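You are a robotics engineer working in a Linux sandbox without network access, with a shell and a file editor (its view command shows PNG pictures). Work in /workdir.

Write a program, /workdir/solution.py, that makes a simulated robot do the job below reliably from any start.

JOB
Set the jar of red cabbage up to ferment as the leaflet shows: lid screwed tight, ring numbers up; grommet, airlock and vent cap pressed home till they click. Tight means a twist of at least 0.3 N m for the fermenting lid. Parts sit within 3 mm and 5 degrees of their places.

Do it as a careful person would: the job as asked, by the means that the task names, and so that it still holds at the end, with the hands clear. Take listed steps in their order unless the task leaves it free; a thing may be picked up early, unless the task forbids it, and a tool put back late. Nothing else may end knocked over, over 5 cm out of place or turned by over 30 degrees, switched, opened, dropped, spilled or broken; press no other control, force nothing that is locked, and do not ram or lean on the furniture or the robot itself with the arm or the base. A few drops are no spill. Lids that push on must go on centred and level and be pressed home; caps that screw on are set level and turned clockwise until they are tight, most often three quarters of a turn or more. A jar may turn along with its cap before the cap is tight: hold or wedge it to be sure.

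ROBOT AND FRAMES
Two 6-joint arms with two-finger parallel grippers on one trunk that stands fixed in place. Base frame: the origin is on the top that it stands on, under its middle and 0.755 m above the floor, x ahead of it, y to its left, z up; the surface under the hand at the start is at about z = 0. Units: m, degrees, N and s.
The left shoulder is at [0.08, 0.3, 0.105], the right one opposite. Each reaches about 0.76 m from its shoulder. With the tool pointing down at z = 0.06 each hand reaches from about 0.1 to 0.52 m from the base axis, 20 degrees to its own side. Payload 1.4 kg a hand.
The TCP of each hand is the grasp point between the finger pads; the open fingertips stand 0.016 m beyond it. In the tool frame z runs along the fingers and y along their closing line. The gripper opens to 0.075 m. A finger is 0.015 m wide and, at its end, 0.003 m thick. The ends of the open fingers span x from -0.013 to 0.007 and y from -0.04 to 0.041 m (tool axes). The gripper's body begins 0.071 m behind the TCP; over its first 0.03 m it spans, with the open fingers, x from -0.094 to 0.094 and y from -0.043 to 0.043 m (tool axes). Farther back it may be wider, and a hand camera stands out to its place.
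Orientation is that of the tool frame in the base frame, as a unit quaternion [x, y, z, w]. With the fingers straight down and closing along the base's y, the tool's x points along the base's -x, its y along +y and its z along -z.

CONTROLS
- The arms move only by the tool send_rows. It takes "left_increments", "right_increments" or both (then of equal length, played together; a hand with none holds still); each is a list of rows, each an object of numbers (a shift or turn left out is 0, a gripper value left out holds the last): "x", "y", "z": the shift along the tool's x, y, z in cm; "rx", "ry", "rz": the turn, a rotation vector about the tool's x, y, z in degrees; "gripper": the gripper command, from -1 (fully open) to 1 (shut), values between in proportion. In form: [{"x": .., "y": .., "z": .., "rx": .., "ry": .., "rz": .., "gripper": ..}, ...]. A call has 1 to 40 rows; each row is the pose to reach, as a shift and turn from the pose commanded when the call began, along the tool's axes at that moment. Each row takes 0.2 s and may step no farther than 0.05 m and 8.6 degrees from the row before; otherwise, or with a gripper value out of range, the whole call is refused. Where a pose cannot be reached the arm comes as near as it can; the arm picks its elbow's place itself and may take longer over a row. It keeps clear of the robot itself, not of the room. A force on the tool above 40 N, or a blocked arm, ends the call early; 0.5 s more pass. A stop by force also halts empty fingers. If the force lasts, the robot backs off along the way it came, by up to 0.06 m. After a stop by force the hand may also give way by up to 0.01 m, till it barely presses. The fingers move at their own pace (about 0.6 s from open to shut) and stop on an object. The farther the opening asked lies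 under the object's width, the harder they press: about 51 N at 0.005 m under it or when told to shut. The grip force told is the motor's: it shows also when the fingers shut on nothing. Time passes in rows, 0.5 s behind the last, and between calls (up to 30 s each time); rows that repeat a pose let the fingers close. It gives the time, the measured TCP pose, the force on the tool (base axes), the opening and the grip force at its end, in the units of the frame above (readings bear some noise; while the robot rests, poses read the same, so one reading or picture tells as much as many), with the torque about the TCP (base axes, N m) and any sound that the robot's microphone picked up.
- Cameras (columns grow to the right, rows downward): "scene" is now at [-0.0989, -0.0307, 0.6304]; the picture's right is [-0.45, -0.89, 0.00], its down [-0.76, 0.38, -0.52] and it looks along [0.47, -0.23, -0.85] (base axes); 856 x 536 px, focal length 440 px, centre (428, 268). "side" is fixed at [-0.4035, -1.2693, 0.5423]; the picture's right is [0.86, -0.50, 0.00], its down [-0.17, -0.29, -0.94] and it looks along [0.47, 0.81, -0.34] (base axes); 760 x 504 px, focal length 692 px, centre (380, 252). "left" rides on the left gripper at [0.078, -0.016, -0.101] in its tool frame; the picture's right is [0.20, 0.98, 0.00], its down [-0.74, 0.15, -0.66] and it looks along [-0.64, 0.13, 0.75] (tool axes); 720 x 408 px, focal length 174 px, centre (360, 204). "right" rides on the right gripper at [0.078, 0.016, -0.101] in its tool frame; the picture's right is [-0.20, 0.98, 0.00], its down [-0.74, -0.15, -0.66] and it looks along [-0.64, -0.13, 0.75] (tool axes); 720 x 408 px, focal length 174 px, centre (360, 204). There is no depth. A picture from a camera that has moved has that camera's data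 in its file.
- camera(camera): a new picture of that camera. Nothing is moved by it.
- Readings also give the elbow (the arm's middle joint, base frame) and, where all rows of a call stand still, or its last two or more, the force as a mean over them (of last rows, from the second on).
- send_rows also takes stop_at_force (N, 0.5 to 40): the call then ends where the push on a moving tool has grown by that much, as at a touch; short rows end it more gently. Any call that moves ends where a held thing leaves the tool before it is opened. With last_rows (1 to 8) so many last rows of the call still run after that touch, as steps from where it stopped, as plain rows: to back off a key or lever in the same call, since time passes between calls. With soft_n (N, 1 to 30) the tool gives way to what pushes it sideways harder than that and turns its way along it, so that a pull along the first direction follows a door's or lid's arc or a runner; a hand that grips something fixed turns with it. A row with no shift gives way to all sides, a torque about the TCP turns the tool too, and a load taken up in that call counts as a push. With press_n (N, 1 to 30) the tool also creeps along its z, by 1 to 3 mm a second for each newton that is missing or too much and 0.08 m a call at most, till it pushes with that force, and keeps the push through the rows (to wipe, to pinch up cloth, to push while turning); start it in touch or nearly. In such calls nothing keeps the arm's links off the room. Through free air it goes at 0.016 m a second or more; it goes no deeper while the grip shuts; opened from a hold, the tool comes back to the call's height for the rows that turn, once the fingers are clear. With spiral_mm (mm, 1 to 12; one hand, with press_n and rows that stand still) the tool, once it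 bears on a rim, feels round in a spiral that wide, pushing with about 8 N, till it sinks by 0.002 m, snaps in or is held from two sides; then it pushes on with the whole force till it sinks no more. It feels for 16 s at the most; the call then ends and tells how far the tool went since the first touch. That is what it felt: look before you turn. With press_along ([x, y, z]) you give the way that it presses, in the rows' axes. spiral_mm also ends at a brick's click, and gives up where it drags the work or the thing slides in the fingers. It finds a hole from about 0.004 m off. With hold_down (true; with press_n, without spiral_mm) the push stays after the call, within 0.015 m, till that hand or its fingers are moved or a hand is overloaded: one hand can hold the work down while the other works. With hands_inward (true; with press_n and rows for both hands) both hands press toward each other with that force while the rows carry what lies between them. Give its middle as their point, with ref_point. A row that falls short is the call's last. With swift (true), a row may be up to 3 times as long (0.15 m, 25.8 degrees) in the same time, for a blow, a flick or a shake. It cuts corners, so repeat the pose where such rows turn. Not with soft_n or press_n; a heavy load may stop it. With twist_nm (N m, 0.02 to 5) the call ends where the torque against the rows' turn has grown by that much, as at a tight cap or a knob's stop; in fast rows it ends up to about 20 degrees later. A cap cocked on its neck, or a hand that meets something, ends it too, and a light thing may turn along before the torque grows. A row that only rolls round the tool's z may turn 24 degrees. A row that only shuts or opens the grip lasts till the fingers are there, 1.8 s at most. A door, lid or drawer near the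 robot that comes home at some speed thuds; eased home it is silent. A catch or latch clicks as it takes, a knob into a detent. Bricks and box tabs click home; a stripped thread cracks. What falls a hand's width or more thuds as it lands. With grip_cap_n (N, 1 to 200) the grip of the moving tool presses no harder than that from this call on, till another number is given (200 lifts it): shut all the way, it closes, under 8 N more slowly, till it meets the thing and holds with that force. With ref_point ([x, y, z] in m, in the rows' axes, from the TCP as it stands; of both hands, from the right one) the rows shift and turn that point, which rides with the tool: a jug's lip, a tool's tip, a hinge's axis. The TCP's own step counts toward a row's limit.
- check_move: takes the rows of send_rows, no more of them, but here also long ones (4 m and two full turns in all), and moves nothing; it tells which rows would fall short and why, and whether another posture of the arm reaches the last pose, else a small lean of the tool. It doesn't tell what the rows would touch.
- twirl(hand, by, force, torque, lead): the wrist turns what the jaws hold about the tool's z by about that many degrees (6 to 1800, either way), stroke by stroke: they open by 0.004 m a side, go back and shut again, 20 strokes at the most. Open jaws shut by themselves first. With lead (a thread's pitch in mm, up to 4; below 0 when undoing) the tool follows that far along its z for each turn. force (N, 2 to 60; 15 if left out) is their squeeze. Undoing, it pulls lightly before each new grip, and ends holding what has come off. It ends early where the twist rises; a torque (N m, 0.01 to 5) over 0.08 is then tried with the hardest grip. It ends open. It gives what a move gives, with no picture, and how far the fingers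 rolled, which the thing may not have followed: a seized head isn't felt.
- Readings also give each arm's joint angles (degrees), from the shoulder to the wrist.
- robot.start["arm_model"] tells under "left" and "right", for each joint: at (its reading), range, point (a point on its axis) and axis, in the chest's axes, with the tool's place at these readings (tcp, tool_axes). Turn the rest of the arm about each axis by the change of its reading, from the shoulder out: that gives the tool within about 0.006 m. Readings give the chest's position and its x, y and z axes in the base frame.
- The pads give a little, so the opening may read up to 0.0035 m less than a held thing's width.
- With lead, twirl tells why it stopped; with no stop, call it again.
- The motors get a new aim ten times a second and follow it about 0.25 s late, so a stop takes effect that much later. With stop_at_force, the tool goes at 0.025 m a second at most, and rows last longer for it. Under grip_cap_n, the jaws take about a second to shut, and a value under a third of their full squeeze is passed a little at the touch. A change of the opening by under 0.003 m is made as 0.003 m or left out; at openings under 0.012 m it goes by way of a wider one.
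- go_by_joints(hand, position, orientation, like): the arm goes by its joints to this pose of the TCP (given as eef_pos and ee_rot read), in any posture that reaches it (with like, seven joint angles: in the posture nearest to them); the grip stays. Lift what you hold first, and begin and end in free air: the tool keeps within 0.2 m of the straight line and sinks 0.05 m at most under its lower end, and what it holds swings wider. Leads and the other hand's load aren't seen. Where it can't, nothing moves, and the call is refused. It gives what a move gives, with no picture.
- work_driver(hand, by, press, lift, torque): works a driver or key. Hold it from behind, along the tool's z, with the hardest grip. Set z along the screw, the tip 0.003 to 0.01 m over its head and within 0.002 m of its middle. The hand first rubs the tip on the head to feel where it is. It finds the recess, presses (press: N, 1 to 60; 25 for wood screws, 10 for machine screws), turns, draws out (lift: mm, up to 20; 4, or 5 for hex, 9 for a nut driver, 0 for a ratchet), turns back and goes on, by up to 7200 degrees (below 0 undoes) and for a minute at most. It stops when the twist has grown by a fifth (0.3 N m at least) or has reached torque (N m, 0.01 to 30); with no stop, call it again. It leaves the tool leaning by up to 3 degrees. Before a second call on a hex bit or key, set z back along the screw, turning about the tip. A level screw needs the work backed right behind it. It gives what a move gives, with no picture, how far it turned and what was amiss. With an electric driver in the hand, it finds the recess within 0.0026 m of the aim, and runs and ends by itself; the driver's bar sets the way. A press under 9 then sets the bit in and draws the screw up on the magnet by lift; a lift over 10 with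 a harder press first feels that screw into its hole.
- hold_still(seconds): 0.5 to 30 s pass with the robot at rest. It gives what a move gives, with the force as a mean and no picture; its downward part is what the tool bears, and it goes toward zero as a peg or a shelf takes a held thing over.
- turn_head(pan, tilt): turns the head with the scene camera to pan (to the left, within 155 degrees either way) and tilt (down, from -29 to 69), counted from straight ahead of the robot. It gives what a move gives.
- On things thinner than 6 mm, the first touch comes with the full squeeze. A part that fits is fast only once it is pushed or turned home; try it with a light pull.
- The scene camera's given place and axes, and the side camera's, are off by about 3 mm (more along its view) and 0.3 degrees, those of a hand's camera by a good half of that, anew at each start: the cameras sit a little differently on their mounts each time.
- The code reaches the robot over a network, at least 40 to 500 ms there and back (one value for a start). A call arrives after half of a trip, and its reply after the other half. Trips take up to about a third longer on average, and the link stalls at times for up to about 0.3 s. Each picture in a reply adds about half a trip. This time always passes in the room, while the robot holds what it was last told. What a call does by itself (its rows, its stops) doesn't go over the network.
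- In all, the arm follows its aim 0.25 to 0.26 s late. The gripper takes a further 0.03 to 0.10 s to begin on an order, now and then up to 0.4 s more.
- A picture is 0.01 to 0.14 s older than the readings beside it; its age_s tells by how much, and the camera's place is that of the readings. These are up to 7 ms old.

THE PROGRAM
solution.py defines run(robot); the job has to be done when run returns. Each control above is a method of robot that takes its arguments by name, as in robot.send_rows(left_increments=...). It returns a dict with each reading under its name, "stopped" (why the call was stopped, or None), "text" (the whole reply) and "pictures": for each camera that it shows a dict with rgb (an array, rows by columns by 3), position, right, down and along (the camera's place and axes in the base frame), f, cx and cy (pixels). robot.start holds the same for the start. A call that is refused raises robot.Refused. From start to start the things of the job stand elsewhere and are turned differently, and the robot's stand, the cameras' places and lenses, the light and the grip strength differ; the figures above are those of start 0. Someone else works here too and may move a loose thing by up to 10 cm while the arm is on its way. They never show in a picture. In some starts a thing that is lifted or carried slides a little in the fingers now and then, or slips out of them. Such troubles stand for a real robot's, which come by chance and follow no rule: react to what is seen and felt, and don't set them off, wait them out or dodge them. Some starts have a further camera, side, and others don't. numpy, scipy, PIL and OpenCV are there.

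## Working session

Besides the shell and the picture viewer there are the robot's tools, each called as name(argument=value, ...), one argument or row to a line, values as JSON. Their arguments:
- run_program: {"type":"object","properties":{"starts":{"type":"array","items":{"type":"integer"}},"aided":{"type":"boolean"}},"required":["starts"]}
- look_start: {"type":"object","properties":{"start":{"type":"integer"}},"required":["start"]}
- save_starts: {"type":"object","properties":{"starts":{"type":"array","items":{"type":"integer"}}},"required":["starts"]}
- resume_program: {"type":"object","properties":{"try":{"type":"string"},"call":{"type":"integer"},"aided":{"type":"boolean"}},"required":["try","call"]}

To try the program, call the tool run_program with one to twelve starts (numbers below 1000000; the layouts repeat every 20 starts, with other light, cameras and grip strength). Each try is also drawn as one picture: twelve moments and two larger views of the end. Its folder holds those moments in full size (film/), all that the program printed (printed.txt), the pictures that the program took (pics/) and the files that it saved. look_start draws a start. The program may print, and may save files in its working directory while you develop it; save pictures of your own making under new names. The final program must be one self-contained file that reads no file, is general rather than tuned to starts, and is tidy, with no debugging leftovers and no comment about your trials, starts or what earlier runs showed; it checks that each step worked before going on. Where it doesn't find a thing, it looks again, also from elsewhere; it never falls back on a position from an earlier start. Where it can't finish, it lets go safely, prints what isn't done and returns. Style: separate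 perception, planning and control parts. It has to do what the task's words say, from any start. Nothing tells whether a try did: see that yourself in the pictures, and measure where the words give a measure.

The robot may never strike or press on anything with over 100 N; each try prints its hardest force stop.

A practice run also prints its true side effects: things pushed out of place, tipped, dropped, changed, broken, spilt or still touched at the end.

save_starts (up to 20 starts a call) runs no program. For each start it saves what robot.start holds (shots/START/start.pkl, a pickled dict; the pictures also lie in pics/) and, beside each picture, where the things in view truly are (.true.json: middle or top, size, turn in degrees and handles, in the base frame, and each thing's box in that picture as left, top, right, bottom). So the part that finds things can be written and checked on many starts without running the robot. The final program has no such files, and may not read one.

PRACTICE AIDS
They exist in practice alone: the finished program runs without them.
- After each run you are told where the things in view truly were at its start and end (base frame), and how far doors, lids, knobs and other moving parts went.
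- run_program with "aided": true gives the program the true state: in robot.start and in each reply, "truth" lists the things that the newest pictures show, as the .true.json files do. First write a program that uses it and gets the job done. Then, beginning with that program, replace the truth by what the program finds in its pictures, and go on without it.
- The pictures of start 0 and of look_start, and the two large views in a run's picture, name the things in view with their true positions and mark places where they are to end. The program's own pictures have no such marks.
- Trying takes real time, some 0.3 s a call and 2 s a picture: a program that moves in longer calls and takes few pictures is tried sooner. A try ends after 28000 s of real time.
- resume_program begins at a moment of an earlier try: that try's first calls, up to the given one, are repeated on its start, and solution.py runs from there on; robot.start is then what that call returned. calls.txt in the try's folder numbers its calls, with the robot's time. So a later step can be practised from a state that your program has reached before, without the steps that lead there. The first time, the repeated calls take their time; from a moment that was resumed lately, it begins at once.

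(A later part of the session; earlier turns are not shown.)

```bash
cd /workdir; python3 -c "
import json,glob,pickle
for s in range(20):
    d=pickle.load(open(f'shots/{s}/start.pkl','rb'))
    print('==',s,list(d['pictures']), d['left_eef_pos'],d['right_eef_pos'],d['head pan, tilt'],d['chest position'], d['pictures']['scene']['position'], d['pictures']['scene']['f'], d['pictures']['left']['f'],d['pictures']['right']['f'])
    seen={}
    for f in glob.glob(f'shots/{s}/pics/*.true.json'):
        for t in json.load(open(f))['things']:
            seen[(t['name'],tuple(t['centre']))]=t
    for k,t in sorted(seen.items()):
        print('   ',t['name'],t['centre'],t.get('size'),t.get('yaw'),t.get('tilt'))
"
```

```text
== 0 ['scene', 'right', 'left', 'side'] [0.3967, 0.2959, 0.1209] [0.397, -0.2958, 0.1242] [-26.7, 58.4] [0.0001, -0.0001, 0.1051] [-0.0989 -0.0307  0.6304] 439.8 173.8 173.8
    airlock [0.246, -0.627, 0.016] [0.032, 0.032, 0.077] -76.0 90
    airlock float [0.201, -0.357, 0.026] [0.02, 0.02, 0.028] -103.0 0
    candlestick [0.648, 0.203, 0.07] [0.09, 0.09, 0.14] -88.0 0
    candlestick [0.685, 0.363, 0.07] [0.09, 0.09, 0.14] -95.0 0
    day counter ring [0.288, -0.486, 0.015] [0.052, 0.052, 0.01] 140.0 24
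    dinner candle [0.647, 0.204, 0.238] [0.241, 0.021, 0.022] 97.0 92
    dinner candle [0.684, 0.365, 0.238] [0.241, 0.021, 0.022] 89.0 92
    fermenting board [0.3, -0.17, 0.019] [0.62, 0.24, 0.038] -90.0 0
    fermenting lid [0.305, 0.135, 0.037] [0.091, 0.089, 0.049] -39.0 0
    grommet [0.221, -0.143, 0.021] [0.024, 0.023, 0.017] 6.0 0
    jar of red cabbage [0.3, -0.17, 0.075] [0.088, 0.088, 0.125] -90.0 0
    leaflet [0.665, -0.1, 0.133] [0.42, 0.193, 0.265] -90.0 0
    press plate [0.163, 0.039, 0.029] [0.07, 0.07, 0.042] 141.0 15
    serving turntable [0.58, -0.618, 0.022] None None None
    stoneware weight [0.359, -0.071, 0.028] [0.066, 0.066, 0.031] 69.0 0
    vent cap [0.426, -0.2, 0.015] [0.04, 0.04, 0.011] -26.0 31
== 1 ['scene', 'right', 'left', 'side'] [0.3965, 0.2953, 0.1209] [0.3969, -0.2956, 0.1246] [-4.6, 58.5] [-0.0001, -0.0, 0.105] [-0.0919 -0.0055  0.6304] 432.8 173.8 173.8
    airlock [0.4, -0.219, 0.028] [0.032, 0.032, 0.077] -162.0 90
    airlock float [0.201, -0.288, 0.026] [0.02, 0.02, 0.028] 96.0 0
    candlestick [0.678, 0.48, 0.07] [0.09, 0.09, 0.14] -92.0 0
    candlestick [0.693, 0.319, 0.07] [0.09, 0.09, 0.14] -79.0 0
    day counter ring [0.297, -0.27, 0.017] [0.052, 0.052, 0.01] 18.0 0
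    dinner candle [0.678, 0.482, 0.238] [0.241, 0.021, 0.022] 93.0 92
    dinner candle [0.693, 0.32, 0.238] [0.241, 0.021, 0.022] 105.0 92
    fermenting board [0.3, -0.07, 0.019] [0.62, 0.24, 0.038] -90.0 0
    fermenting lid [0.232, 0.204, 0.037] [0.091, 0.089, 0.049] 37.0 0
    grommet [0.286, -0.198, 0.021] [0.024, 0.023, 0.017] -130.0 0
    jar of red cabbage [0.3, -0.07, 0.075] [0.088, 0.088, 0.125] -90.0 0
    leaflet [0.665, 0.0, 0.133] [0.42, 0.193, 0.265] -90.0 0
    press plate [0.199, 0.048, 0.033] [0.07, 0.07, 0.042] -81.0 0
    serving turntable [0.644, -0.636, 0.022] None None None
    stoneware weight [0.404, 0.101, 0.028] [0.066, 0.066, 0.031] 124.0 0
    vent cap [0.214, -0.349, 0.018] [0.04, 0.04, 0.011] 71.0 0
== 2 ['scene', 'right', 'left', 'side'] [0.3962, 0.2953, 0.1213] [0.3972, -0.2957, 0.1242] [-2.5, 53.6] [0.0, -0.0002, 0.1049] [-0.0866 -0.0033  0.6364] 365.8 173.8 173.8
    airlock [0.285, -0.187, 0.028] [0.032, 0.032, 0.077] -110.0 90
    airlock float [0.181, -0.026, 0.026] [0.02, 0.02, 0.028] -6.0 0
    candlestick [0.667, 0.4, 0.07] [0.09, 0.09, 0.14] -90.0 0
    day counter ring [0.382, -0.223, 0.017] [0.052, 0.052, 0.01] 83.0 0
    dinner candle [0.667, 0.402, 0.238] [0.241, 0.021, 0.022] 94.0 92
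    fermenting board [0.3, 0.03, 0.019] [0.62, 0.24, 0.038] -90.0 0
    fermenting lid [0.221, 0.323, 0.037] [0.091, 0.089, 0.049] -179.0 0
    grommet [0.256, -0.263, 0.021] [0.024, 0.023, 0.017] 170.0 0
    jar of red cabbage [0.3, 0.03, 0.075] [0.088, 0.088, 0.125] -90.0 0
    leaflet [0.665, 0.1, 0.133] [0.42, 0.193, 0.265] -90.0 0
    pepper shaker [0.656, -0.515, 0.06] [0.034, 0.034, 0.065] -82.0 0
    press plate [0.443, 0.018, 0.028] [0.07, 0.07, 0.042] -7.0 13
    salt shaker [0.605, -0.523, 0.06] [0.034, 0.034, 0.065] -82.0 0
    serving turntable [0.614, -0.414, 0.022] None None None
    stoneware weight [0.402, 0.161, 0.028] [0.066, 0.066, 0.031] -66.0 0
    vent cap [0.26, -0.058, 0.018] [0.04, 0.04, 0.011] -128.0 0
== 3 ['scene', 'right', 'left', 'side'] [0.397, 0.2962, 0.1182] [0.3985, -0.2958, 0.1235] [-8.8, 59.4] [0.0002, 0.0, 0.1052] [-0.0935 -0.0103  0.6292] 430.4 173.8 173.8
    airlock [0.413, -0.305, 0.028] [0.032, 0.032, 0.077] -59.0 90
    airlock float [0.324, -0.245, 0.026] [0.02, 0.02, 0.028] -108.0 0
    candlestick [0.645, 0.319, 0.07] [0.09, 0.09, 0.14] -73.0 0
    candlestick [0.649, 0.474, 0.07] [0.09, 0.09, 0.14] -83.0 0
    day counter ring [0.184, -0.242, 0.017] [0.052, 0.052, 0.01] -108.0 0
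    dinner candle [0.645, 0.32, 0.238] [0.241, 0.021, 0.022] 111.0 92
    dinner candle [0.649, 0.475, 0.238] [0.241, 0.021, 0.022] 101.0 92
    fermenting board [0.3, -0.07, 0.019] [0.62, 0.24, 0.038] -90.0 0
    fermenting lid [0.199, 0.187, 0.037] [0.091, 0.089, 0.049] -85.0 0
    grommet [0.315, -0.173, 0.021] [0.024, 0.023, 0.017] -90.0 0
    jar of red cabbage [0.3, -0.07, 0.075] [0.088, 0.088, 0.125] -90.0 0
    leaflet [0.665, 0.0, 0.133] [0.42, 0.193, 0.265] -90.0 0
    press plate [0.278, 0.068, 0.033] [0.07, 0.07, 0.042] -64.0 0
    stoneware weight [0.401, 0.103, 0.028] [0.066, 0.066, 0.031] -86.0 0
    vent cap [0.346, -0.32, 0.018] [0.04, 0.04, 0.011] 99.0 0
== 4 ['scene', 'right', 'left', 'side'] [0.3963, 0.2956, 0.1214] [0.3953, -0.2954, 0.1252] [0.7, 56.5] [0.0001, 0.0002, 0.1048] [-0.0895  0.0009  0.6328] 402.4 173.8 173.8
    airlock [0.415, 0.006, 0.028] [0.032, 0.032, 0.077] 134.0 90
    airlock float [0.401, -0.055, 0.026] [0.02, 0.02, 0.028] 75.0 0
    candlestick [0.677, 0.407, 0.07] [0.09, 0.09, 0.14] -111.0 0
    day counter ring [0.309, -0.301, 0.012] [0.052, 0.052, 0.01] 92.0 15
    dinner candle [0.677, 0.408, 0.238] [0.241, 0.021, 0.022] 74.0 92
    fermenting board [0.3, 0.03, 0.019] [0.62, 0.24, 0.038] -90.0 0
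    fermenting lid [0.256, 0.261, 0.037] [0.091, 0.089, 0.049] -11.0 0
    grommet [0.209, -0.225, 0.021] [0.024, 0.023, 0.017] 174.0 0
    jar of red cabbage [0.3, 0.03, 0.075] [0.088, 0.088, 0.125] -90.0 0
    leaflet [0.665, 0.1, 0.133] [0.42, 0.193, 0.265] -90.0 0
    pepper shaker [0.609, -0.539, 0.06] [0.034, 0.034, 0.065] -123.0 0
    press plate [0.249, 0.131, 0.033] [0.07, 0.07, 0.042] -105.0 0
    salt shaker [0.566, -0.511, 0.06] [0.034, 0.034, 0.065] -123.0 0
    serving turntable [0.645, -0.435, 0.022] None None None
    stoneware weight [0.449, 0.099, 0.022] [0.066, 0.066, 0.031] 23.0 12
    vent cap [0.354, -0.194, 0.018] [0.04, 0.04, 0.011] 120.0 0
== 5 ['scene', 'right', 'left', 'side'] [0.3969, 0.2957, 0.1209] [0.3963, -0.2957, 0.1245] [4.3, 63.1] [-0.0, -0.0001, 0.1051] [-0.0971  0.0048  0.6251] 323.1 173.8 173.8
    airlock [0.327, -0.25, 0.028] [0.032, 0.032, 0.077] 39.0 90
    airlock float [0.436, -0.2, 0.014] [0.02, 0.02, 0.028] 12.0 0
    candlestick [0.675, 0.345, 0.07] [0.09, 0.09, 0.14] -96.0 0
    candlestick [0.691, 0.472, 0.07] [0.09, 0.09, 0.14] -82.0 0
    day counter ring [0.394, -0.088, 0.017] [0.052, 0.052, 0.01] 97.0 0
    dinner candle [0.675, 0.346, 0.238] [0.241, 0.021, 0.022] 88.0 92
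    dinner candle [0.69, 0.474, 0.238] [0.241, 0.021, 0.022] 102.0 92
    fermenting board [0.3, -0.07, 0.019] [0.62, 0.24, 0.038] -90.0 0
    fermenting lid [0.255, 0.192, 0.037] [0.091, 0.089, 0.049] -103.0 0
    grommet [0.161, -0.135, 0.009] [0.024, 0.023, 0.017] -174.0 0
    jar of red cabbage [0.3, -0.07, 0.075] [0.088, 0.088, 0.125] -90.0 0
    leaflet [0.665, 0.0, 0.133] [0.42, 0.193, 0.265] -90.0 0
    press plate [0.196, 0.001, 0.033] [0.07, 0.07, 0.042] -179.0 0
    serving turntable [0.653, -0.59, 0.022] None None None
    stoneware weight [0.386, 0.029, 0.028] [0.066, 0.066, 0.031] -73.0 0
    vent cap [0.266, -0.298, 0.018] [0.04, 0.04, 0.011] 178.0 0
== 6 ['scene', 'right', 'left', 'side'] [0.3966, 0.2955, 0.1212] [0.3963, -0.2954, 0.1247] [3.3, 54.1] [0.0001, -0.0001, 0.105] [-0.0871  0.0041  0.6358] 341.5 173.8 173.8
    airlock [0.253, -0.124, 0.028] [0.032, 0.032, 0.077] 120.0 90
    airlock float [0.225, -0.231, 0.026] [0.02, 0.02, 0.028] 130.0 0
    candlestick [0.617, 0.379, 0.07] [0.09, 0.09, 0.14] -106.0 0
    candlestick [0.629, 0.519, 0.07] [0.09, 0.09, 0.14] -103.0 0
    day counter ring [0.159, -0.265, 0.017] [0.052, 0.052, 0.01] -23.0 0
    dinner candle [0.617, 0.38, 0.238] [0.241, 0.021, 0.022] 78.0 92
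    dinner candle [0.629, 0.52, 0.238] [0.241, 0.021, 0.022] 81.0 92
    fermenting board [0.25, -0.02, 0.019] [0.62, 0.24, 0.038] -90.0 0
    fermenting lid [0.263, 0.305, 0.034] [0.091, 0.089, 0.049] 54.0 13
    grommet [0.384, -0.107, 0.011] [0.024, 0.023, 0.017] 106.0 90
    jar of red cabbage [0.25, -0.02, 0.075] [0.088, 0.088, 0.125] -90.0 0
    leaflet [0.615, 0.05, 0.133] [0.42, 0.193, 0.265] -90.0 0
    press plate [0.133, 0.166, 0.033] [0.07, 0.07, 0.042] 6.0 0
    serving turntable [0.585, -0.609, 0.022] None None None
    stoneware weight [0.39, 0.106, 0.023] [0.066, 0.066, 0.031] 62.0 14
    vent cap [0.323, -0.283, 0.018] [0.04, 0.04, 0.011] -134.0 0
== 7 ['scene', 'right', 'left', 'side'] [0.3961, 0.2957, 0.1249] [0.3929, -0.2953, 0.1277] [6.2, 62.8] [-0.0001, -0.0002, 0.1051] [-0.0971  0.0068  0.6253] 435.5 173.8 173.8
    airlock [0.483, -0.216, 0.016] [0.032, 0.032, 0.077] -20.0 90
    airlock float [0.312, -0.266, 0.026] [0.02, 0.02, 0.028] -111.0 0
    candlestick [0.649, 0.304, 0.07] [0.09, 0.09, 0.14] -118.0 0
    candlestick [0.701, 0.488, 0.07] [0.09, 0.09, 0.14] -86.0 0
    day counter ring [0.171, -0.194, 0.014] [0.052, 0.052, 0.01] 113.0 21
    dinner candle [0.649, 0.305, 0.238] [0.241, 0.021, 0.022] 66.0 92
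    dinner candle [0.7, 0.489, 0.238] [0.241, 0.021, 0.022] 98.0 92
    fermenting board [0.3, -0.07, 0.019] [0.62, 0.24, 0.038] -90.0 0
    fermenting lid [0.233, 0.179, 0.037] [0.091, 0.089, 0.049] -66.0 0
    grommet [0.186, -0.127, 0.021] [0.024, 0.023, 0.017] 5.0 0
    jar of red cabbage [0.3, -0.07, 0.075] [0.088, 0.088, 0.125] -90.0 0
    leaflet [0.665, 0.0, 0.133] [0.42, 0.193, 0.265] -90.0 0
    press plate [0.245, 0.065, 0.033] [0.07, 0.07, 0.042] -90.0 0
    serving turntable [0.65, -0.512, 0.022] None None None
    stoneware weight [0.429, -0.016, 0.025] [0.066, 0.066, 0.031] -123.0 19
    vent cap [0.395, -0.104, 0.018] [0.04, 0.04, 0.011] -15.0 0
== 8 ['scene', 'right', 'left', 'side'] [0.3983, 0.2961, 0.1158] [0.397, -0.2953, 0.1243] [-10.8, 62.2] [-0.0001, 0.0, 0.105] [-0.0971 -0.012   0.626 ] 389.5 173.8 173.8
    airlock [0.254, 0.03, 0.028] [0.032, 0.032, 0.077] 161.0 90
    airlock float [0.236, -0.297, 0.026] [0.02, 0.02, 0.028] -118.0 0
    candlestick [0.663, 0.463, 0.07] [0.09, 0.09, 0.14] -95.0 0
    candlestick [0.691, 0.287, 0.07] [0.09, 0.09, 0.14] -75.0 0
    day counter ring [0.304, -0.181, 0.017] [0.052, 0.052, 0.01] 87.0 0
    dinner candle [0.663, 0.464, 0.238] [0.241, 0.021, 0.022] 90.0 92
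    dinner candle [0.69, 0.288, 0.238] [0.241, 0.021, 0.022] 110.0 92
    fermenting board [0.3, -0.07, 0.019] [0.62, 0.24, 0.038] -90.0 0
    fermenting lid [0.295, 0.222, 0.037] [0.091, 0.089, 0.049] -167.0 0
    grommet [0.38, -0.135, 0.021] [0.024, 0.023, 0.017] -121.0 0
    jar of red cabbage [0.3, -0.07, 0.075] [0.088, 0.088, 0.125] -90.0 0
    leaflet [0.665, 0.0, 0.133] [0.42, 0.193, 0.265] -90.0 0
    press plate [0.172, 0.162, 0.031] [0.07, 0.07, 0.042] -137.0 21
    serving turntable [0.662, -0.591, 0.022] None None None
    stoneware weight [0.436, 0.004, 0.024] [0.066, 0.066, 0.031] 69.0 15
    vent cap [0.381, -0.368, 0.018] [0.04, 0.04, 0.011] 59.0 0
== 9 ['scene', 'right', 'left', 'side'] [0.3975, 0.2949, 0.1076] [0.3928, -0.2959, 0.1256] [0.3, 68.3] [-0.0, 0.0001, 0.1051] [-1.035e-01  3.000e-04  6.196e-01] 337.6 173.8 173.8
    airlock [0.096, -0.05, 0.016] [0.032, 0.032, 0.077] 134.0 90
    airlock float [0.23, -0.282, 0.026] [0.02, 0.02, 0.028] -123.0 0
    candlestick [0.63, 0.388, 0.07] [0.09, 0.09, 0.14] -96.0 0
    candlestick [0.682, 0.529, 0.07] [0.09, 0.09, 0.14] -88.0 0
    day counter ring [0.246, -0.184, 0.017] [0.052, 0.052, 0.01] -170.0 0
    dinner candle [0.63, 0.389, 0.238] [0.241, 0.021, 0.022] 88.0 92
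    dinner candle [0.682, 0.531, 0.238] [0.241, 0.021, 0.022] 96.0 92
    fermenting board [0.3, -0.02, 0.019] [0.62, 0.24, 0.038] -90.0 0
    fermenting lid [0.281, 0.192, 0.037] [0.091, 0.089, 0.049] 143.0 0
    grommet [0.211, -0.076, 0.021] [0.024, 0.023, 0.017] -19.0 0
    jar of red cabbage [0.3, -0.02, 0.075] [0.088, 0.088, 0.125] -90.0 0
    leaflet [0.665, 0.05, 0.133] [0.42, 0.193, 0.265] -90.0 0
    press plate [0.203, 0.06, 0.033] [0.07, 0.07, 0.042] 171.0 0
    serving turntable [0.625, -0.556, 0.022] None None None
    stoneware weight [0.445, 0.172, 0.022] [0.066, 0.066, 0.031] 83.0 13
    vent cap [0.389, -0.085, 0.018] [0.04, 0.04, 0.011] -31.0 0
== 10 ['scene', 'right', 'left', 'side'] [0.3972, 0.2955, 0.1068] [0.3961, -0.2954, 0.1245] [-0.9, 62.4] [-0.0, -0.0, 0.105] [-0.0962 -0.001   0.6258] 372.6 173.8 173.8
    airlock [0.203, 0.011, 0.028] [0.032, 0.032, 0.077] -158.0 90
    airlock float [0.358, -0.249, 0.026] [0.02, 0.02, 0.028] 73.0 0
    candlestick [0.674, 0.447, 0.07] [0.09, 0.09, 0.14] -92.0 0
    day counter ring [0.414, -0.074, 0.017] [0.052, 0.052, 0.01] 103.0 0
    dinner candle [0.673, 0.449, 0.238] [0.241, 0.021, 0.022] 93.0 92
    fermenting board [0.3, 0.03, 0.019] [0.62, 0.24, 0.038] -90.0 0
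    fermenting lid [0.257, 0.359, 0.033] [0.091, 0.089, 0.049] 33.0 12
    grommet [0.367, -0.193, 0.021] [0.024, 0.023, 0.017] 6.0 0
    jar of red cabbage [0.3, 0.03, 0.075] [0.088, 0.088, 0.125] -90.0 0
    leaflet [0.665, 0.1, 0.133] [0.42, 0.193, 0.265] -90.0 0
    pepper shaker [0.686, -0.553, 0.06] [0.034, 0.034, 0.065] -80.0 0
    press plate [0.215, 0.167, 0.033] [0.07, 0.07, 0.042] 46.0 0
    salt shaker [0.635, -0.562, 0.06] [0.034, 0.034, 0.065] -80.0 0
    serving turntable [0.642, -0.452, 0.022] None None None
    stoneware weight [0.428, 0.217, 0.026] [0.066, 0.066, 0.031] -177.0 19
    vent cap [0.258, -0.227, 0.018] [0.04, 0.04, 0.011] 131.0 0
== 11 ['scene', 'right', 'left', 'side'] [0.3974, 0.2948, 0.1181] [0.3972, -0.2956, 0.1244] [-17.2, 67.2] [-0.0001, 0.0002, 0.1051] [-0.1047 -0.0171  0.6207] 406.6 173.8 173.8
    airlock [0.329, -0.474, 0.016] [0.032, 0.032, 0.077] 117.0 90
    airlock float [0.148, -0.365, 0.026] [0.02, 0.02, 0.028] -86.0 0
    candlestick [0.596, 0.314, 0.07] [0.09, 0.09, 0.14] -115.0 0
    candlestick [0.647, 0.462, 0.07] [0.09, 0.09, 0.14] -95.0 0
    day counter ring [0.376, -0.2, 0.015] [0.052, 0.052, 0.01] 75.0 24
    dinner candle [0.597, 0.315, 0.238] [0.241, 0.021, 0.022] 70.0 92
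    dinner candle [0.647, 0.464, 0.238] [0.241, 0.021, 0.022] 89.0 92
    fermenting board [0.25, -0.07, 0.019] [0.62, 0.24, 0.038] -90.0 0
    fermenting lid [0.25, 0.175, 0.037] [0.091, 0.089, 0.049] -90.0 0
    grommet [0.306, -0.242, 0.021] [0.024, 0.023, 0.017] -66.0 0
    jar of red cabbage [0.25, -0.07, 0.075] [0.088, 0.088, 0.125] -90.0 0
    leaflet [0.615, 0.0, 0.133] [0.42, 0.193, 0.265] -90.0 0
    press plate [0.15, 0.141, 0.033] [0.07, 0.07, 0.042] -177.0 0
    serving turntable [0.602, -0.625, 0.022] None None None
    stoneware weight [0.385, 0.067, 0.024] [0.066, 0.066, 0.031] 161.0 16
    vent cap [0.387, -0.324, 0.012] [0.04, 0.04, 0.011] -20.0 20
== 12 ['scene', 'right', 'left', 'side'] [0.3964, 0.2954, 0.1157] [0.3979, -0.2954, 0.1238] [17.6, 57.5] [-0.0, -0.0, 0.1051] [-0.0939  0.021   0.6315] 343.5 173.8 173.8
    airlock [0.394, -0.089, 0.028] [0.032, 0.032, 0.077] -17.0 90
    airlock float [0.155, -0.031, 0.01] [0.02, 0.02, 0.028] -73.0 88
    candlestick [0.648, 0.489, 0.07] [0.09, 0.09, 0.14] -83.0 0
    day counter ring [0.213, -0.152, 0.017] [0.052, 0.052, 0.01] -95.0 0
    dinner candle [0.648, 0.49, 0.238] [0.241, 0.021, 0.022] 102.0 92
    fermenting board [0.3, 0.13, 0.019] [0.62, 0.24, 0.038] -90.0 0
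    fermenting lid [0.253, 0.336, 0.037] [0.091, 0.089, 0.049] 95.0 0
    grommet [0.164, 0.077, 0.009] [0.024, 0.023, 0.017] 10.0 0
    jar of red cabbage [0.3, 0.13, 0.075] [0.088, 0.088, 0.125] -90.0 0
    leaflet [0.665, 0.2, 0.133] [0.42, 0.193, 0.265] -90.0 0
    pepper shaker [0.644, -0.48, 0.06] [0.034, 0.034, 0.065] -98.0 0
    press plate [0.197, 0.197, 0.033] [0.07, 0.07, 0.042] 156.0 0
    salt shaker [0.593, -0.474, 0.06] [0.034, 0.034, 0.065] -98.0 0
    serving turntable [0.632, -0.371, 0.022] None None None
    stoneware weight [0.418, 0.204, 0.028] [0.066, 0.066, 0.031] 61.0 0
    vent cap [0.37, -0.172, 0.018] [0.04, 0.04, 0.011] 103.0 0
== 13 ['scene', 'right', 'left', 'side'] [0.3962, 0.2955, 0.1207] [0.3968, -0.2956, 0.1244] [-5.2, 56.8] [0.0, 0.0003, 0.1048] [-0.0901 -0.0063  0.6324] 418.7 173.8 173.8
    airlock [0.444, -0.258, 0.019] [0.032, 0.032, 0.077] -90.0 95
    airlock float [0.321, -0.319, 0.026] [0.02, 0.02, 0.028] 51.0 0
    candlestick [0.638, 0.48, 0.07] [0.09, 0.09, 0.14] -96.0 0
    candlestick [0.65, 0.319, 0.07] [0.09, 0.09, 0.14] -125.0 0
    day counter ring [0.424, -0.322, 0.016] [0.052, 0.052, 0.01] 41.0 26
    dinner candle [0.638, 0.481, 0.238] [0.241, 0.021, 0.022] 89.0 92
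    dinner candle [0.65, 0.32, 0.238] [0.241, 0.021, 0.022] 60.0 92
    fermenting board [0.3, -0.07, 0.019] [0.62, 0.24, 0.038] -90.0 0
    fermenting lid [0.221, 0.063, 0.037] [0.091, 0.089, 0.049] -10.0 0
    grommet [0.371, -0.244, 0.021] [0.024, 0.023, 0.017] 129.0 0
    jar of red cabbage [0.3, -0.07, 0.075] [0.088, 0.088, 0.125] -90.0 0
    leaflet [0.665, 0.0, 0.133] [0.42, 0.193, 0.265] -90.0 0
    press plate [0.184, 0.167, 0.033] [0.07, 0.07, 0.042] 11.0 0
    serving turntable [0.644, -0.623, 0.022] None None None
    stoneware weight [0.411, 0.105, 0.028] [0.066, 0.066, 0.031] 88.0 0
    vent cap [0.341, -0.386, 0.015] [0.04, 0.04, 0.011] -32.0 30
== 14 ['scene', 'right', 'left', 'side'] [0.3926, 0.2949, 0.1219] [0.3971, -0.295, 0.1243] [26.1, 59.0] [0.0001, -0.0001, 0.1048] [-0.0991  0.0297  0.6297] 342.2 173.8 173.8
    airlock [0.262, -0.151, 0.028] [0.032, 0.032, 0.077] -4.0 90
    airlock float [0.307, -0.026, 0.026] [0.02, 0.02, 0.028] -169.0 0
    candlestick [0.677, 0.504, 0.07] [0.09, 0.09, 0.14] -86.0 0
    day counter ring [0.403, 0.112, 0.017] [0.052, 0.052, 0.01] 91.0 0
    dinner candle [0.677, 0.506, 0.238] [0.241, 0.021, 0.022] 98.0 92
    fermenting board [0.3, 0.13, 0.019] [0.62, 0.24, 0.038] -90.0 0
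    fermenting lid [0.212, 0.367, 0.037] [0.091, 0.089, 0.049] 11.0 0
    grommet [0.325, -0.075, 0.021] [0.024, 0.023, 0.017] -123.0 0
    jar of red cabbage [0.3, 0.13, 0.075] [0.088, 0.088, 0.125] -90.0 0
    leaflet [0.665, 0.2, 0.133] [0.42, 0.193, 0.265] -90.0 0
    pepper shaker [0.7, -0.565, 0.06] [0.034, 0.034, 0.065] -87.0 0
    press plate [0.245, 0.265, 0.033] [0.07, 0.07, 0.042] -90.0 0
    salt shaker [0.649, -0.568, 0.06] [0.034, 0.034, 0.065] -87.0 0
    serving turntable [0.668, -0.46, 0.022] None None None
    stoneware weight [0.351, 0.36, 0.028] [0.066, 0.066, 0.031] 96.0 0
    vent cap [0.182, -0.094, 0.018] [0.04, 0.04, 0.011] 52.0 0
== 15 ['scene', 'right', 'left', 'side'] [0.3966, 0.2954, 0.1204] [0.3966, -0.2959, 0.1245] [-3.7, 59.4] [0.0001, 0.0001, 0.105] [-0.0929 -0.0043  0.6292] 409.1 173.8 173.8
    airlock [0.257, -0.219, 0.028] [0.032, 0.032, 0.077] 175.0 90
    airlock float [0.359, -0.294, 0.026] [0.02, 0.02, 0.028] 113.0 0
    candlestick [0.642, 0.295, 0.07] [0.09, 0.09, 0.14] -63.0 0
    candlestick [0.645, 0.461, 0.07] [0.09, 0.09, 0.14] -93.0 0
    day counter ring [0.402, -0.117, 0.017] [0.052, 0.052, 0.01] -9.0 0
    dinner candle [0.641, 0.296, 0.238] [0.241, 0.021, 0.022] 121.0 92
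    dinner candle [0.645, 0.462, 0.238] [0.241, 0.021, 0.022] 91.0 92
    fermenting board [0.3, -0.07, 0.019] [0.62, 0.24, 0.038] -90.0 0
    fermenting lid [0.308, 0.234, 0.037] [0.091, 0.089, 0.049] -66.0 0
    grommet [0.365, -0.244, 0.021] [0.024, 0.023, 0.017] -7.0 0
    jar of red cabbage [0.3, -0.07, 0.075] [0.088, 0.088, 0.125] -90.0 0
    leaflet [0.665, 0.0, 0.133] [0.42, 0.193, 0.265] -90.0 0
    press plate [0.182, 0.165, 0.033] [0.07, 0.07, 0.042] -31.0 0
    serving turntable [0.638, -0.537, 0.022] None None None
    stoneware weight [0.388, 0.041, 0.028] [0.066, 0.066, 0.031] 89.0 0
    vent cap [0.265, -0.404, 0.006] [0.04, 0.04, 0.011] 62.0 0
== 16 ['scene', 'right', 'left', 'side'] [0.3966, 0.2956, 0.1212] [0.3968, -0.2958, 0.1243] [6.7, 58.7] [0.0001, 0.0001, 0.1049] [-0.0923  0.008   0.6301] 363.1 173.8 173.8
    airlock [0.376, -0.264, 0.028] [0.032, 0.032, 0.077] -48.0 91
    airlock float [0.161, -0.218, 0.01] [0.02, 0.02, 0.028] -55.0 90
    candlestick [0.65, 0.455, 0.07] [0.09, 0.09, 0.14] -105.0 0
    day counter ring [0.411, -0.143, 0.017] [0.052, 0.052, 0.01] -176.0 0
    dinner candle [0.65, 0.457, 0.238] [0.241, 0.021, 0.022] 79.0 92
    fermenting board [0.3, 0.03, 0.019] [0.62, 0.24, 0.038] -90.0 0
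    fermenting lid [0.28, 0.314, 0.037] [0.091, 0.089, 0.049] -140.0 0
    grommet [0.44, -0.012, 0.009] [0.024, 0.023, 0.017] -77.0 0
    jar of red cabbage [0.3, 0.03, 0.075] [0.088, 0.088, 0.125] -90.0 0
    leaflet [0.665, 0.1, 0.133] [0.42, 0.193, 0.265] -90.0 0
    pepper shaker [0.609, -0.535, 0.06] [0.034, 0.034, 0.065] -82.0 0
    press plate [0.285, -0.083, 0.033] [0.07, 0.07, 0.042] 24.0 0
    salt shaker [0.558, -0.542, 0.06] [0.034, 0.034, 0.065] -82.0 0
    serving turntable [0.568, -0.433, 0.022] None None None
    stoneware weight [0.4, 0.153, 0.028] [0.066, 0.066, 0.031] -164.0 0
    vent cap [0.303, -0.18, 0.018] [0.04, 0.04, 0.011] 179.0 0
== 17 ['scene', 'right', 'left', 'side'] [0.3986, 0.2958, 0.1173] [0.3934, -0.2953, 0.1278] [12.0, 57.2] [-0.0001, -0.0002, 0.1051] [-0.0917  0.0145  0.6319] 404.9 173.8 173.8
    airlock [0.443, -0.11, 0.02] [0.032, 0.032, 0.077] -79.0 96
    airlock float [0.363, -0.118, 0.026] [0.02, 0.02, 0.028] 180.0 0
    candlestick [0.656, 0.533, 0.07] [0.09, 0.09, 0.14] -93.0 0
    candlestick [0.658, 0.373, 0.07] [0.09, 0.09, 0.14] -80.0 0
    day counter ring [0.275, -0.18, 0.017] [0.052, 0.052, 0.01] 48.0 0
    dinner candle [0.656, 0.534, 0.238] [0.241, 0.021, 0.022] 92.0 92
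    dinner candle [0.657, 0.374, 0.238] [0.241, 0.021, 0.022] 104.0 92
    fermenting board [0.3, -0.02, 0.019] [0.62, 0.24, 0.038] -90.0 0
    fermenting lid [0.306, 0.284, 0.037] [0.091, 0.089, 0.049] 113.0 0
    grommet [0.254, -0.31, 0.021] [0.024, 0.023, 0.017] -100.0 0
    jar of red cabbage [0.3, -0.02, 0.075] [0.088, 0.088, 0.125] -90.0 0
    leaflet [0.665, 0.05, 0.133] [0.42, 0.193, 0.265] -90.0 0
    press plate [0.194, 0.181, 0.033] [0.07, 0.07, 0.042] 12.0 0
    serving turntable [0.671, -0.519, 0.022] None None None
    stoneware weight [0.427, 0.179, 0.026] [0.066, 0.066, 0.031] 158.0 20
    vent cap [0.181, -0.137, 0.018] [0.04, 0.04, 0.011] 113.0 0
== 18 ['scene', 'right', 'left', 'side'] [0.3955, 0.2953, 0.121] [0.397, -0.2959, 0.1243] [16.8, 65.5] [0.0, -0.0, 0.1052] [-0.1025  0.0174  0.6225] 402.6 173.8 173.8
    airlock [0.409, -0.263, 0.028] [0.032, 0.032, 0.077] -79.0 90
    airlock float [0.208, 0.027, 0.026] [0.02, 0.02, 0.028] -161.0 0
    candlestick [0.641, 0.401, 0.07] [0.09, 0.09, 0.14] -62.0 0
    candlestick [0.689, 0.573, 0.07] [0.09, 0.09, 0.14] -85.0 0
    day counter ring [0.21, -0.064, 0.017] [0.052, 0.052, 0.01] 6.0 0
    dinner candle [0.64, 0.402, 0.238] [0.241, 0.021, 0.022] 123.0 92
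    fermenting board [0.3, 0.03, 0.019] [0.62, 0.24, 0.038] -90.0 0
    fermenting lid [0.234, 0.324, 0.037] [0.091, 0.089, 0.049] 35.0 0
    grommet [0.196, -0.165, 0.021] [0.024, 0.023, 0.017] -115.0 0
    jar of red cabbage [0.3, 0.03, 0.075] [0.088, 0.088, 0.125] -90.0 0
    leaflet [0.665, 0.1, 0.133] [0.42, 0.193, 0.265] -90.0 0
    press plate [0.31, -0.122, 0.033] [0.07, 0.07, 0.042] -71.0 0
    salt shaker [0.646, -0.621, 0.06] [0.034, 0.034, 0.065] -89.0 0
    serving turntable [0.67, -0.513, 0.022] None None None
    stoneware weight [0.413, 0.109, 0.028] [0.066, 0.066, 0.031] -107.0 0
    vent cap [0.424, -0.161, 0.016] [0.04, 0.04, 0.011] -171.0 36
== 19 ['scene', 'right', 'left', 'side'] [0.3968, 0.2957, 0.1208] [0.3969, -0.296, 0.1243] [-5.8, 58.4] [-0.0001, -0.0, 0.1053] [-0.0919 -0.0069  0.6304] 375.8 173.8 173.8
    airlock [0.343, -0.304, 0.028] [0.032, 0.032, 0.077] -14.0 91
    airlock float [0.383, -0.058, 0.014] [0.02, 0.02, 0.028] 93.0 0
    candlestick [0.631, 0.366, 0.07] [0.09, 0.09, 0.14] -107.0 0
    candlestick [0.655, 0.513, 0.07] [0.09, 0.09, 0.14] -88.0 0
    day counter ring [0.351, -0.123, 0.017] [0.052, 0.052, 0.01] 90.0 0
    dinner candle [0.631, 0.367, 0.238] [0.241, 0.021, 0.022] 78.0 92
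    dinner candle [0.654, 0.515, 0.238] [0.241, 0.021, 0.022] 96.0 92
    fermenting board [0.25, -0.02, 0.019] [0.62, 0.24, 0.038] -90.0 0
    fermenting lid [0.25, 0.225, 0.037] [0.091, 0.089, 0.049] -90.0 0
    grommet [0.159, -0.256, 0.021] [0.024, 0.023, 0.017] 77.0 0
    jar of red cabbage [0.25, -0.02, 0.075] [0.088, 0.088, 0.125] -90.0 0
    leaflet [0.615, 0.05, 0.133] [0.42, 0.193, 0.265] -90.0 0
    press plate [0.138, 0.196, 0.033] [0.07, 0.07, 0.042] -178.0 0
    serving turntable [0.591, -0.541, 0.022] None None None
    stoneware weight [0.269, 0.087, 0.028] [0.066, 0.066, 0.031] -64.0 0
    vent cap [0.224, -0.343, 0.013] [0.04, 0.04, 0.011] -175.0 22
```

```bash
cd /workdir; mkdir -p v; python3 -c "
from PIL import Image
for k in range(0,20,4):
    ims=[Image.open(f'shots/{s}/pics/000_scene.png') for s in range(k,k+4)]
    W=max(i.size[0] for i in ims);H=max(i.size[1] for i in ims)
    m=Image.new('RGB',(2*W,2*H))
    for j,i in enumerate(ims): m.paste(i,((j%2)*W,(j//2)*H))
    m.save(f'v/m{k}.png')
"
```

```text
(no output)
```

View /workdir/v/m0.png

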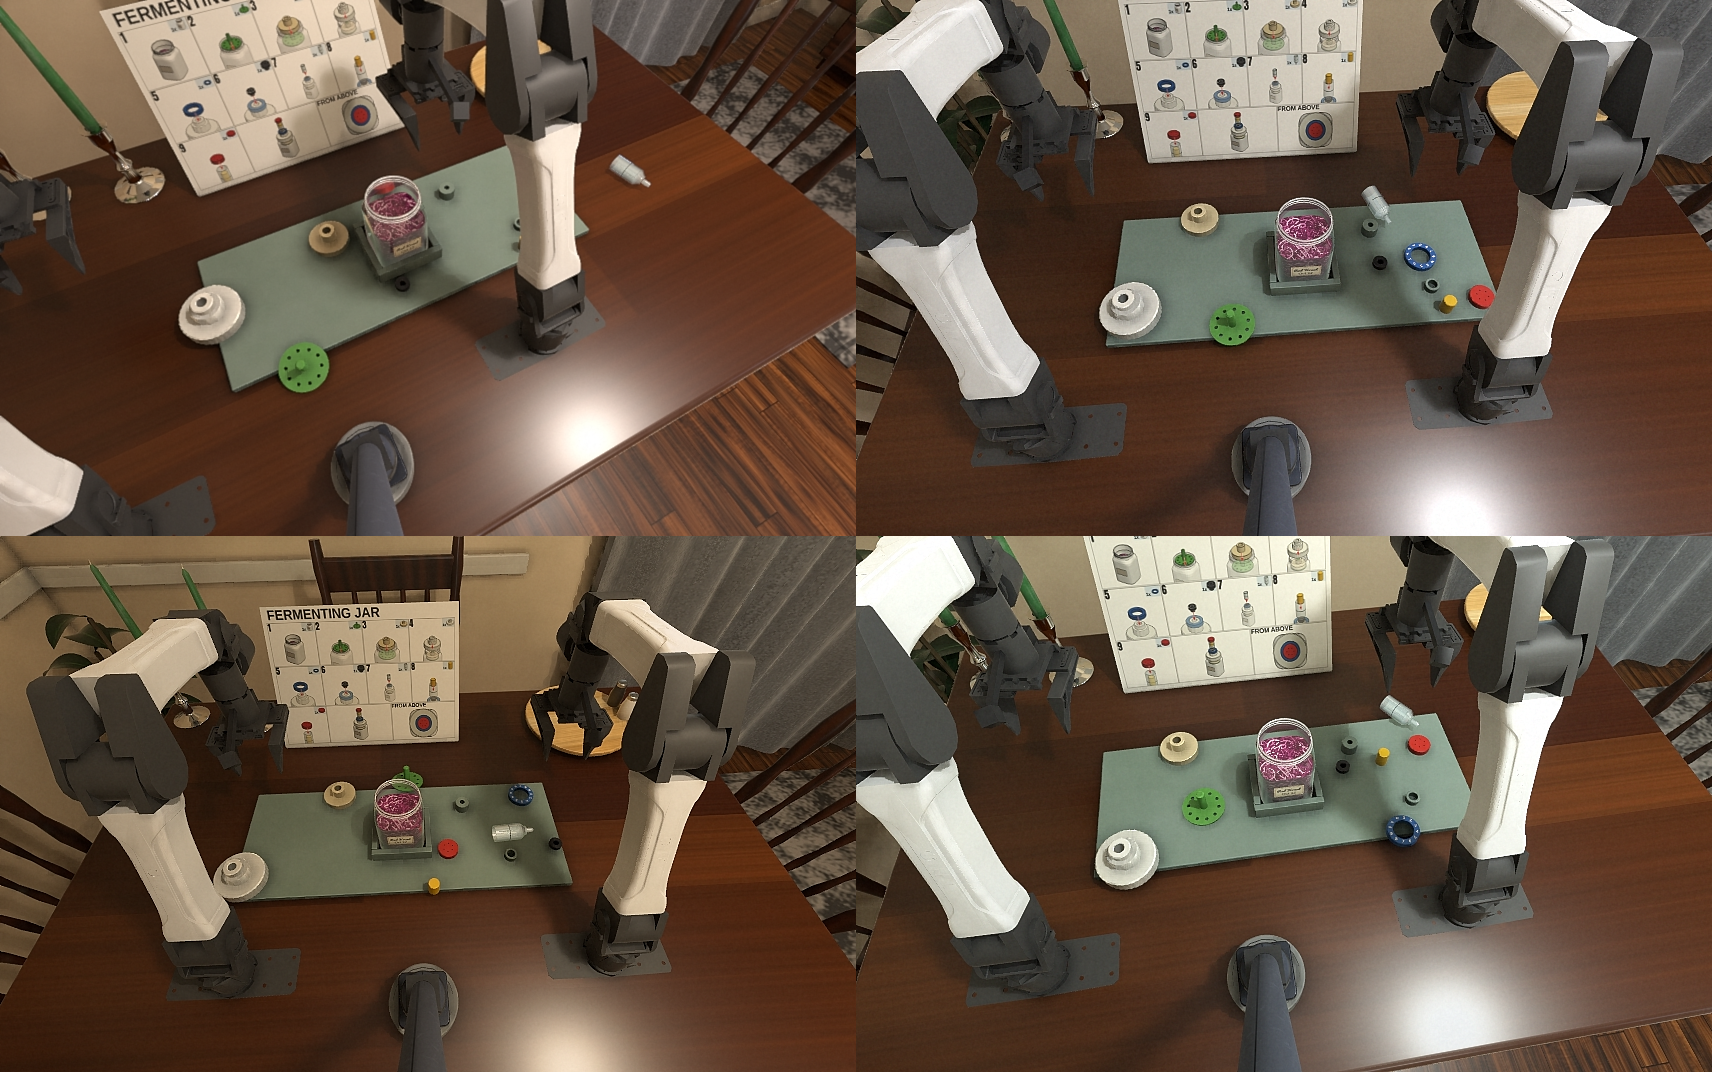

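View /workdir/v/m4.png

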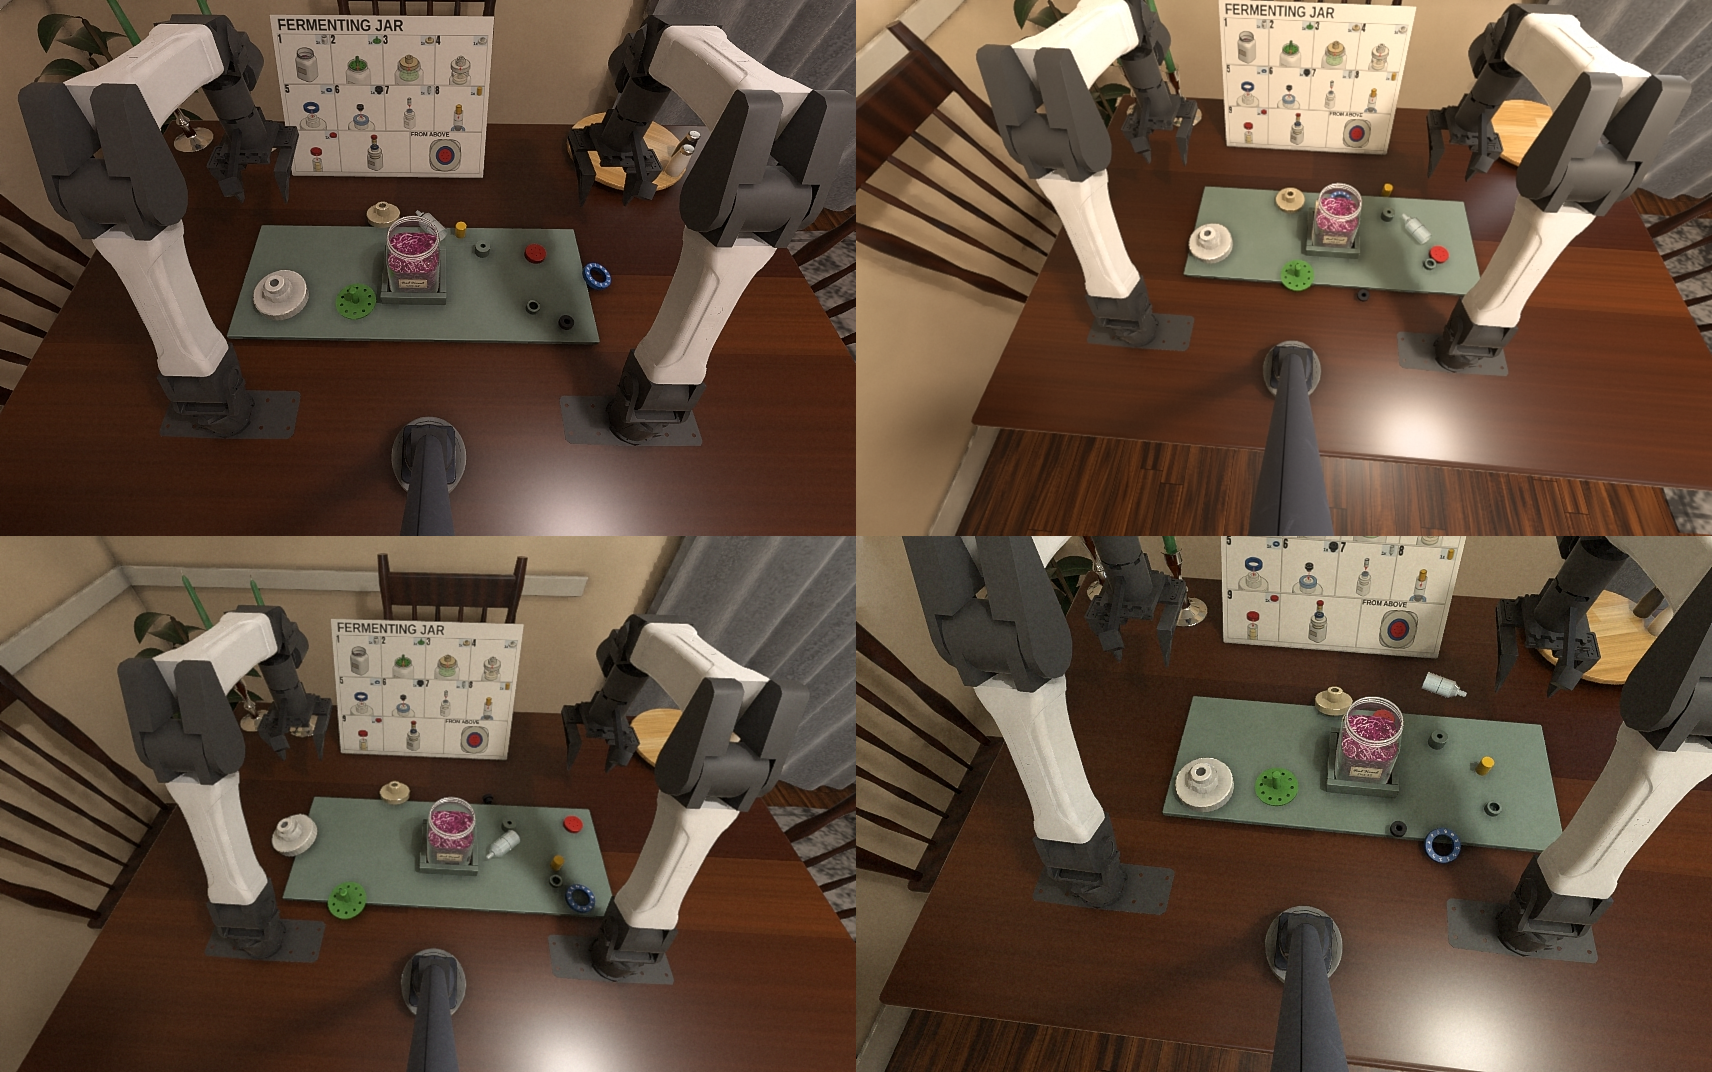

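look_start(
  start=4,
)

```text
clock: 0.0
left_eef_pos: [0.3963, 0.2956, 0.1214]
left_ee_rot: [-0.001, 1.0, -0.004, -0.005]
left_wrist_force: [-0.3, 1.3, -0.3]
left_moment: [-0.01, -0.01, -0.02]
left_grip_width: 0.0751
left_grasp_force: 0.1
left_joint angles: [0.5, 24.9, 0.0, 75.1, 80.6, 89.6, 0.6]
left_elbow: [0.191, 0.299, 0.345]
right_eef_pos: [0.3953, -0.2954, 0.1252]
right_ee_rot: [0.002, 1.0, 0.003, -0.01]
right_wrist_force: [0.7, 0.9, -0.2]
right_moment: [0.0, 0.01, 0.02]
right_grip_width: 0.0751
right_grasp_force: 0.0
right_joint angles: [0.5, 25.3, 0.0, 73.7, 82.1, 89.6, 0.7]
right_elbow: [0.1931, -0.299, 0.3439]
chest position: [0.0001, 0.0002, 0.1048]
chest axes: [[1.0, 0.0, 0.0], [0.0, 1.0, 0.0], [0.0, 0.0, 1.0]]
head pan, tilt: [0.7, 56.5]
pictures: runs/002_start4/pics/000_scene.png, runs/002_start4/pics/000_right.png, runs/002_start4/pics/000_left.png, runs/002_start4/pics/000_side.png
```

```bash
cd /workdir; python3 -c "
from PIL import Image
i=Image.open('shots/4/pics/000_scene.png').crop((260,5,505,185)).resize((1470,1080),Image.LANCZOS); i.save('v/leaf.png')
"; ls -R pics
```

```text
pics:
```

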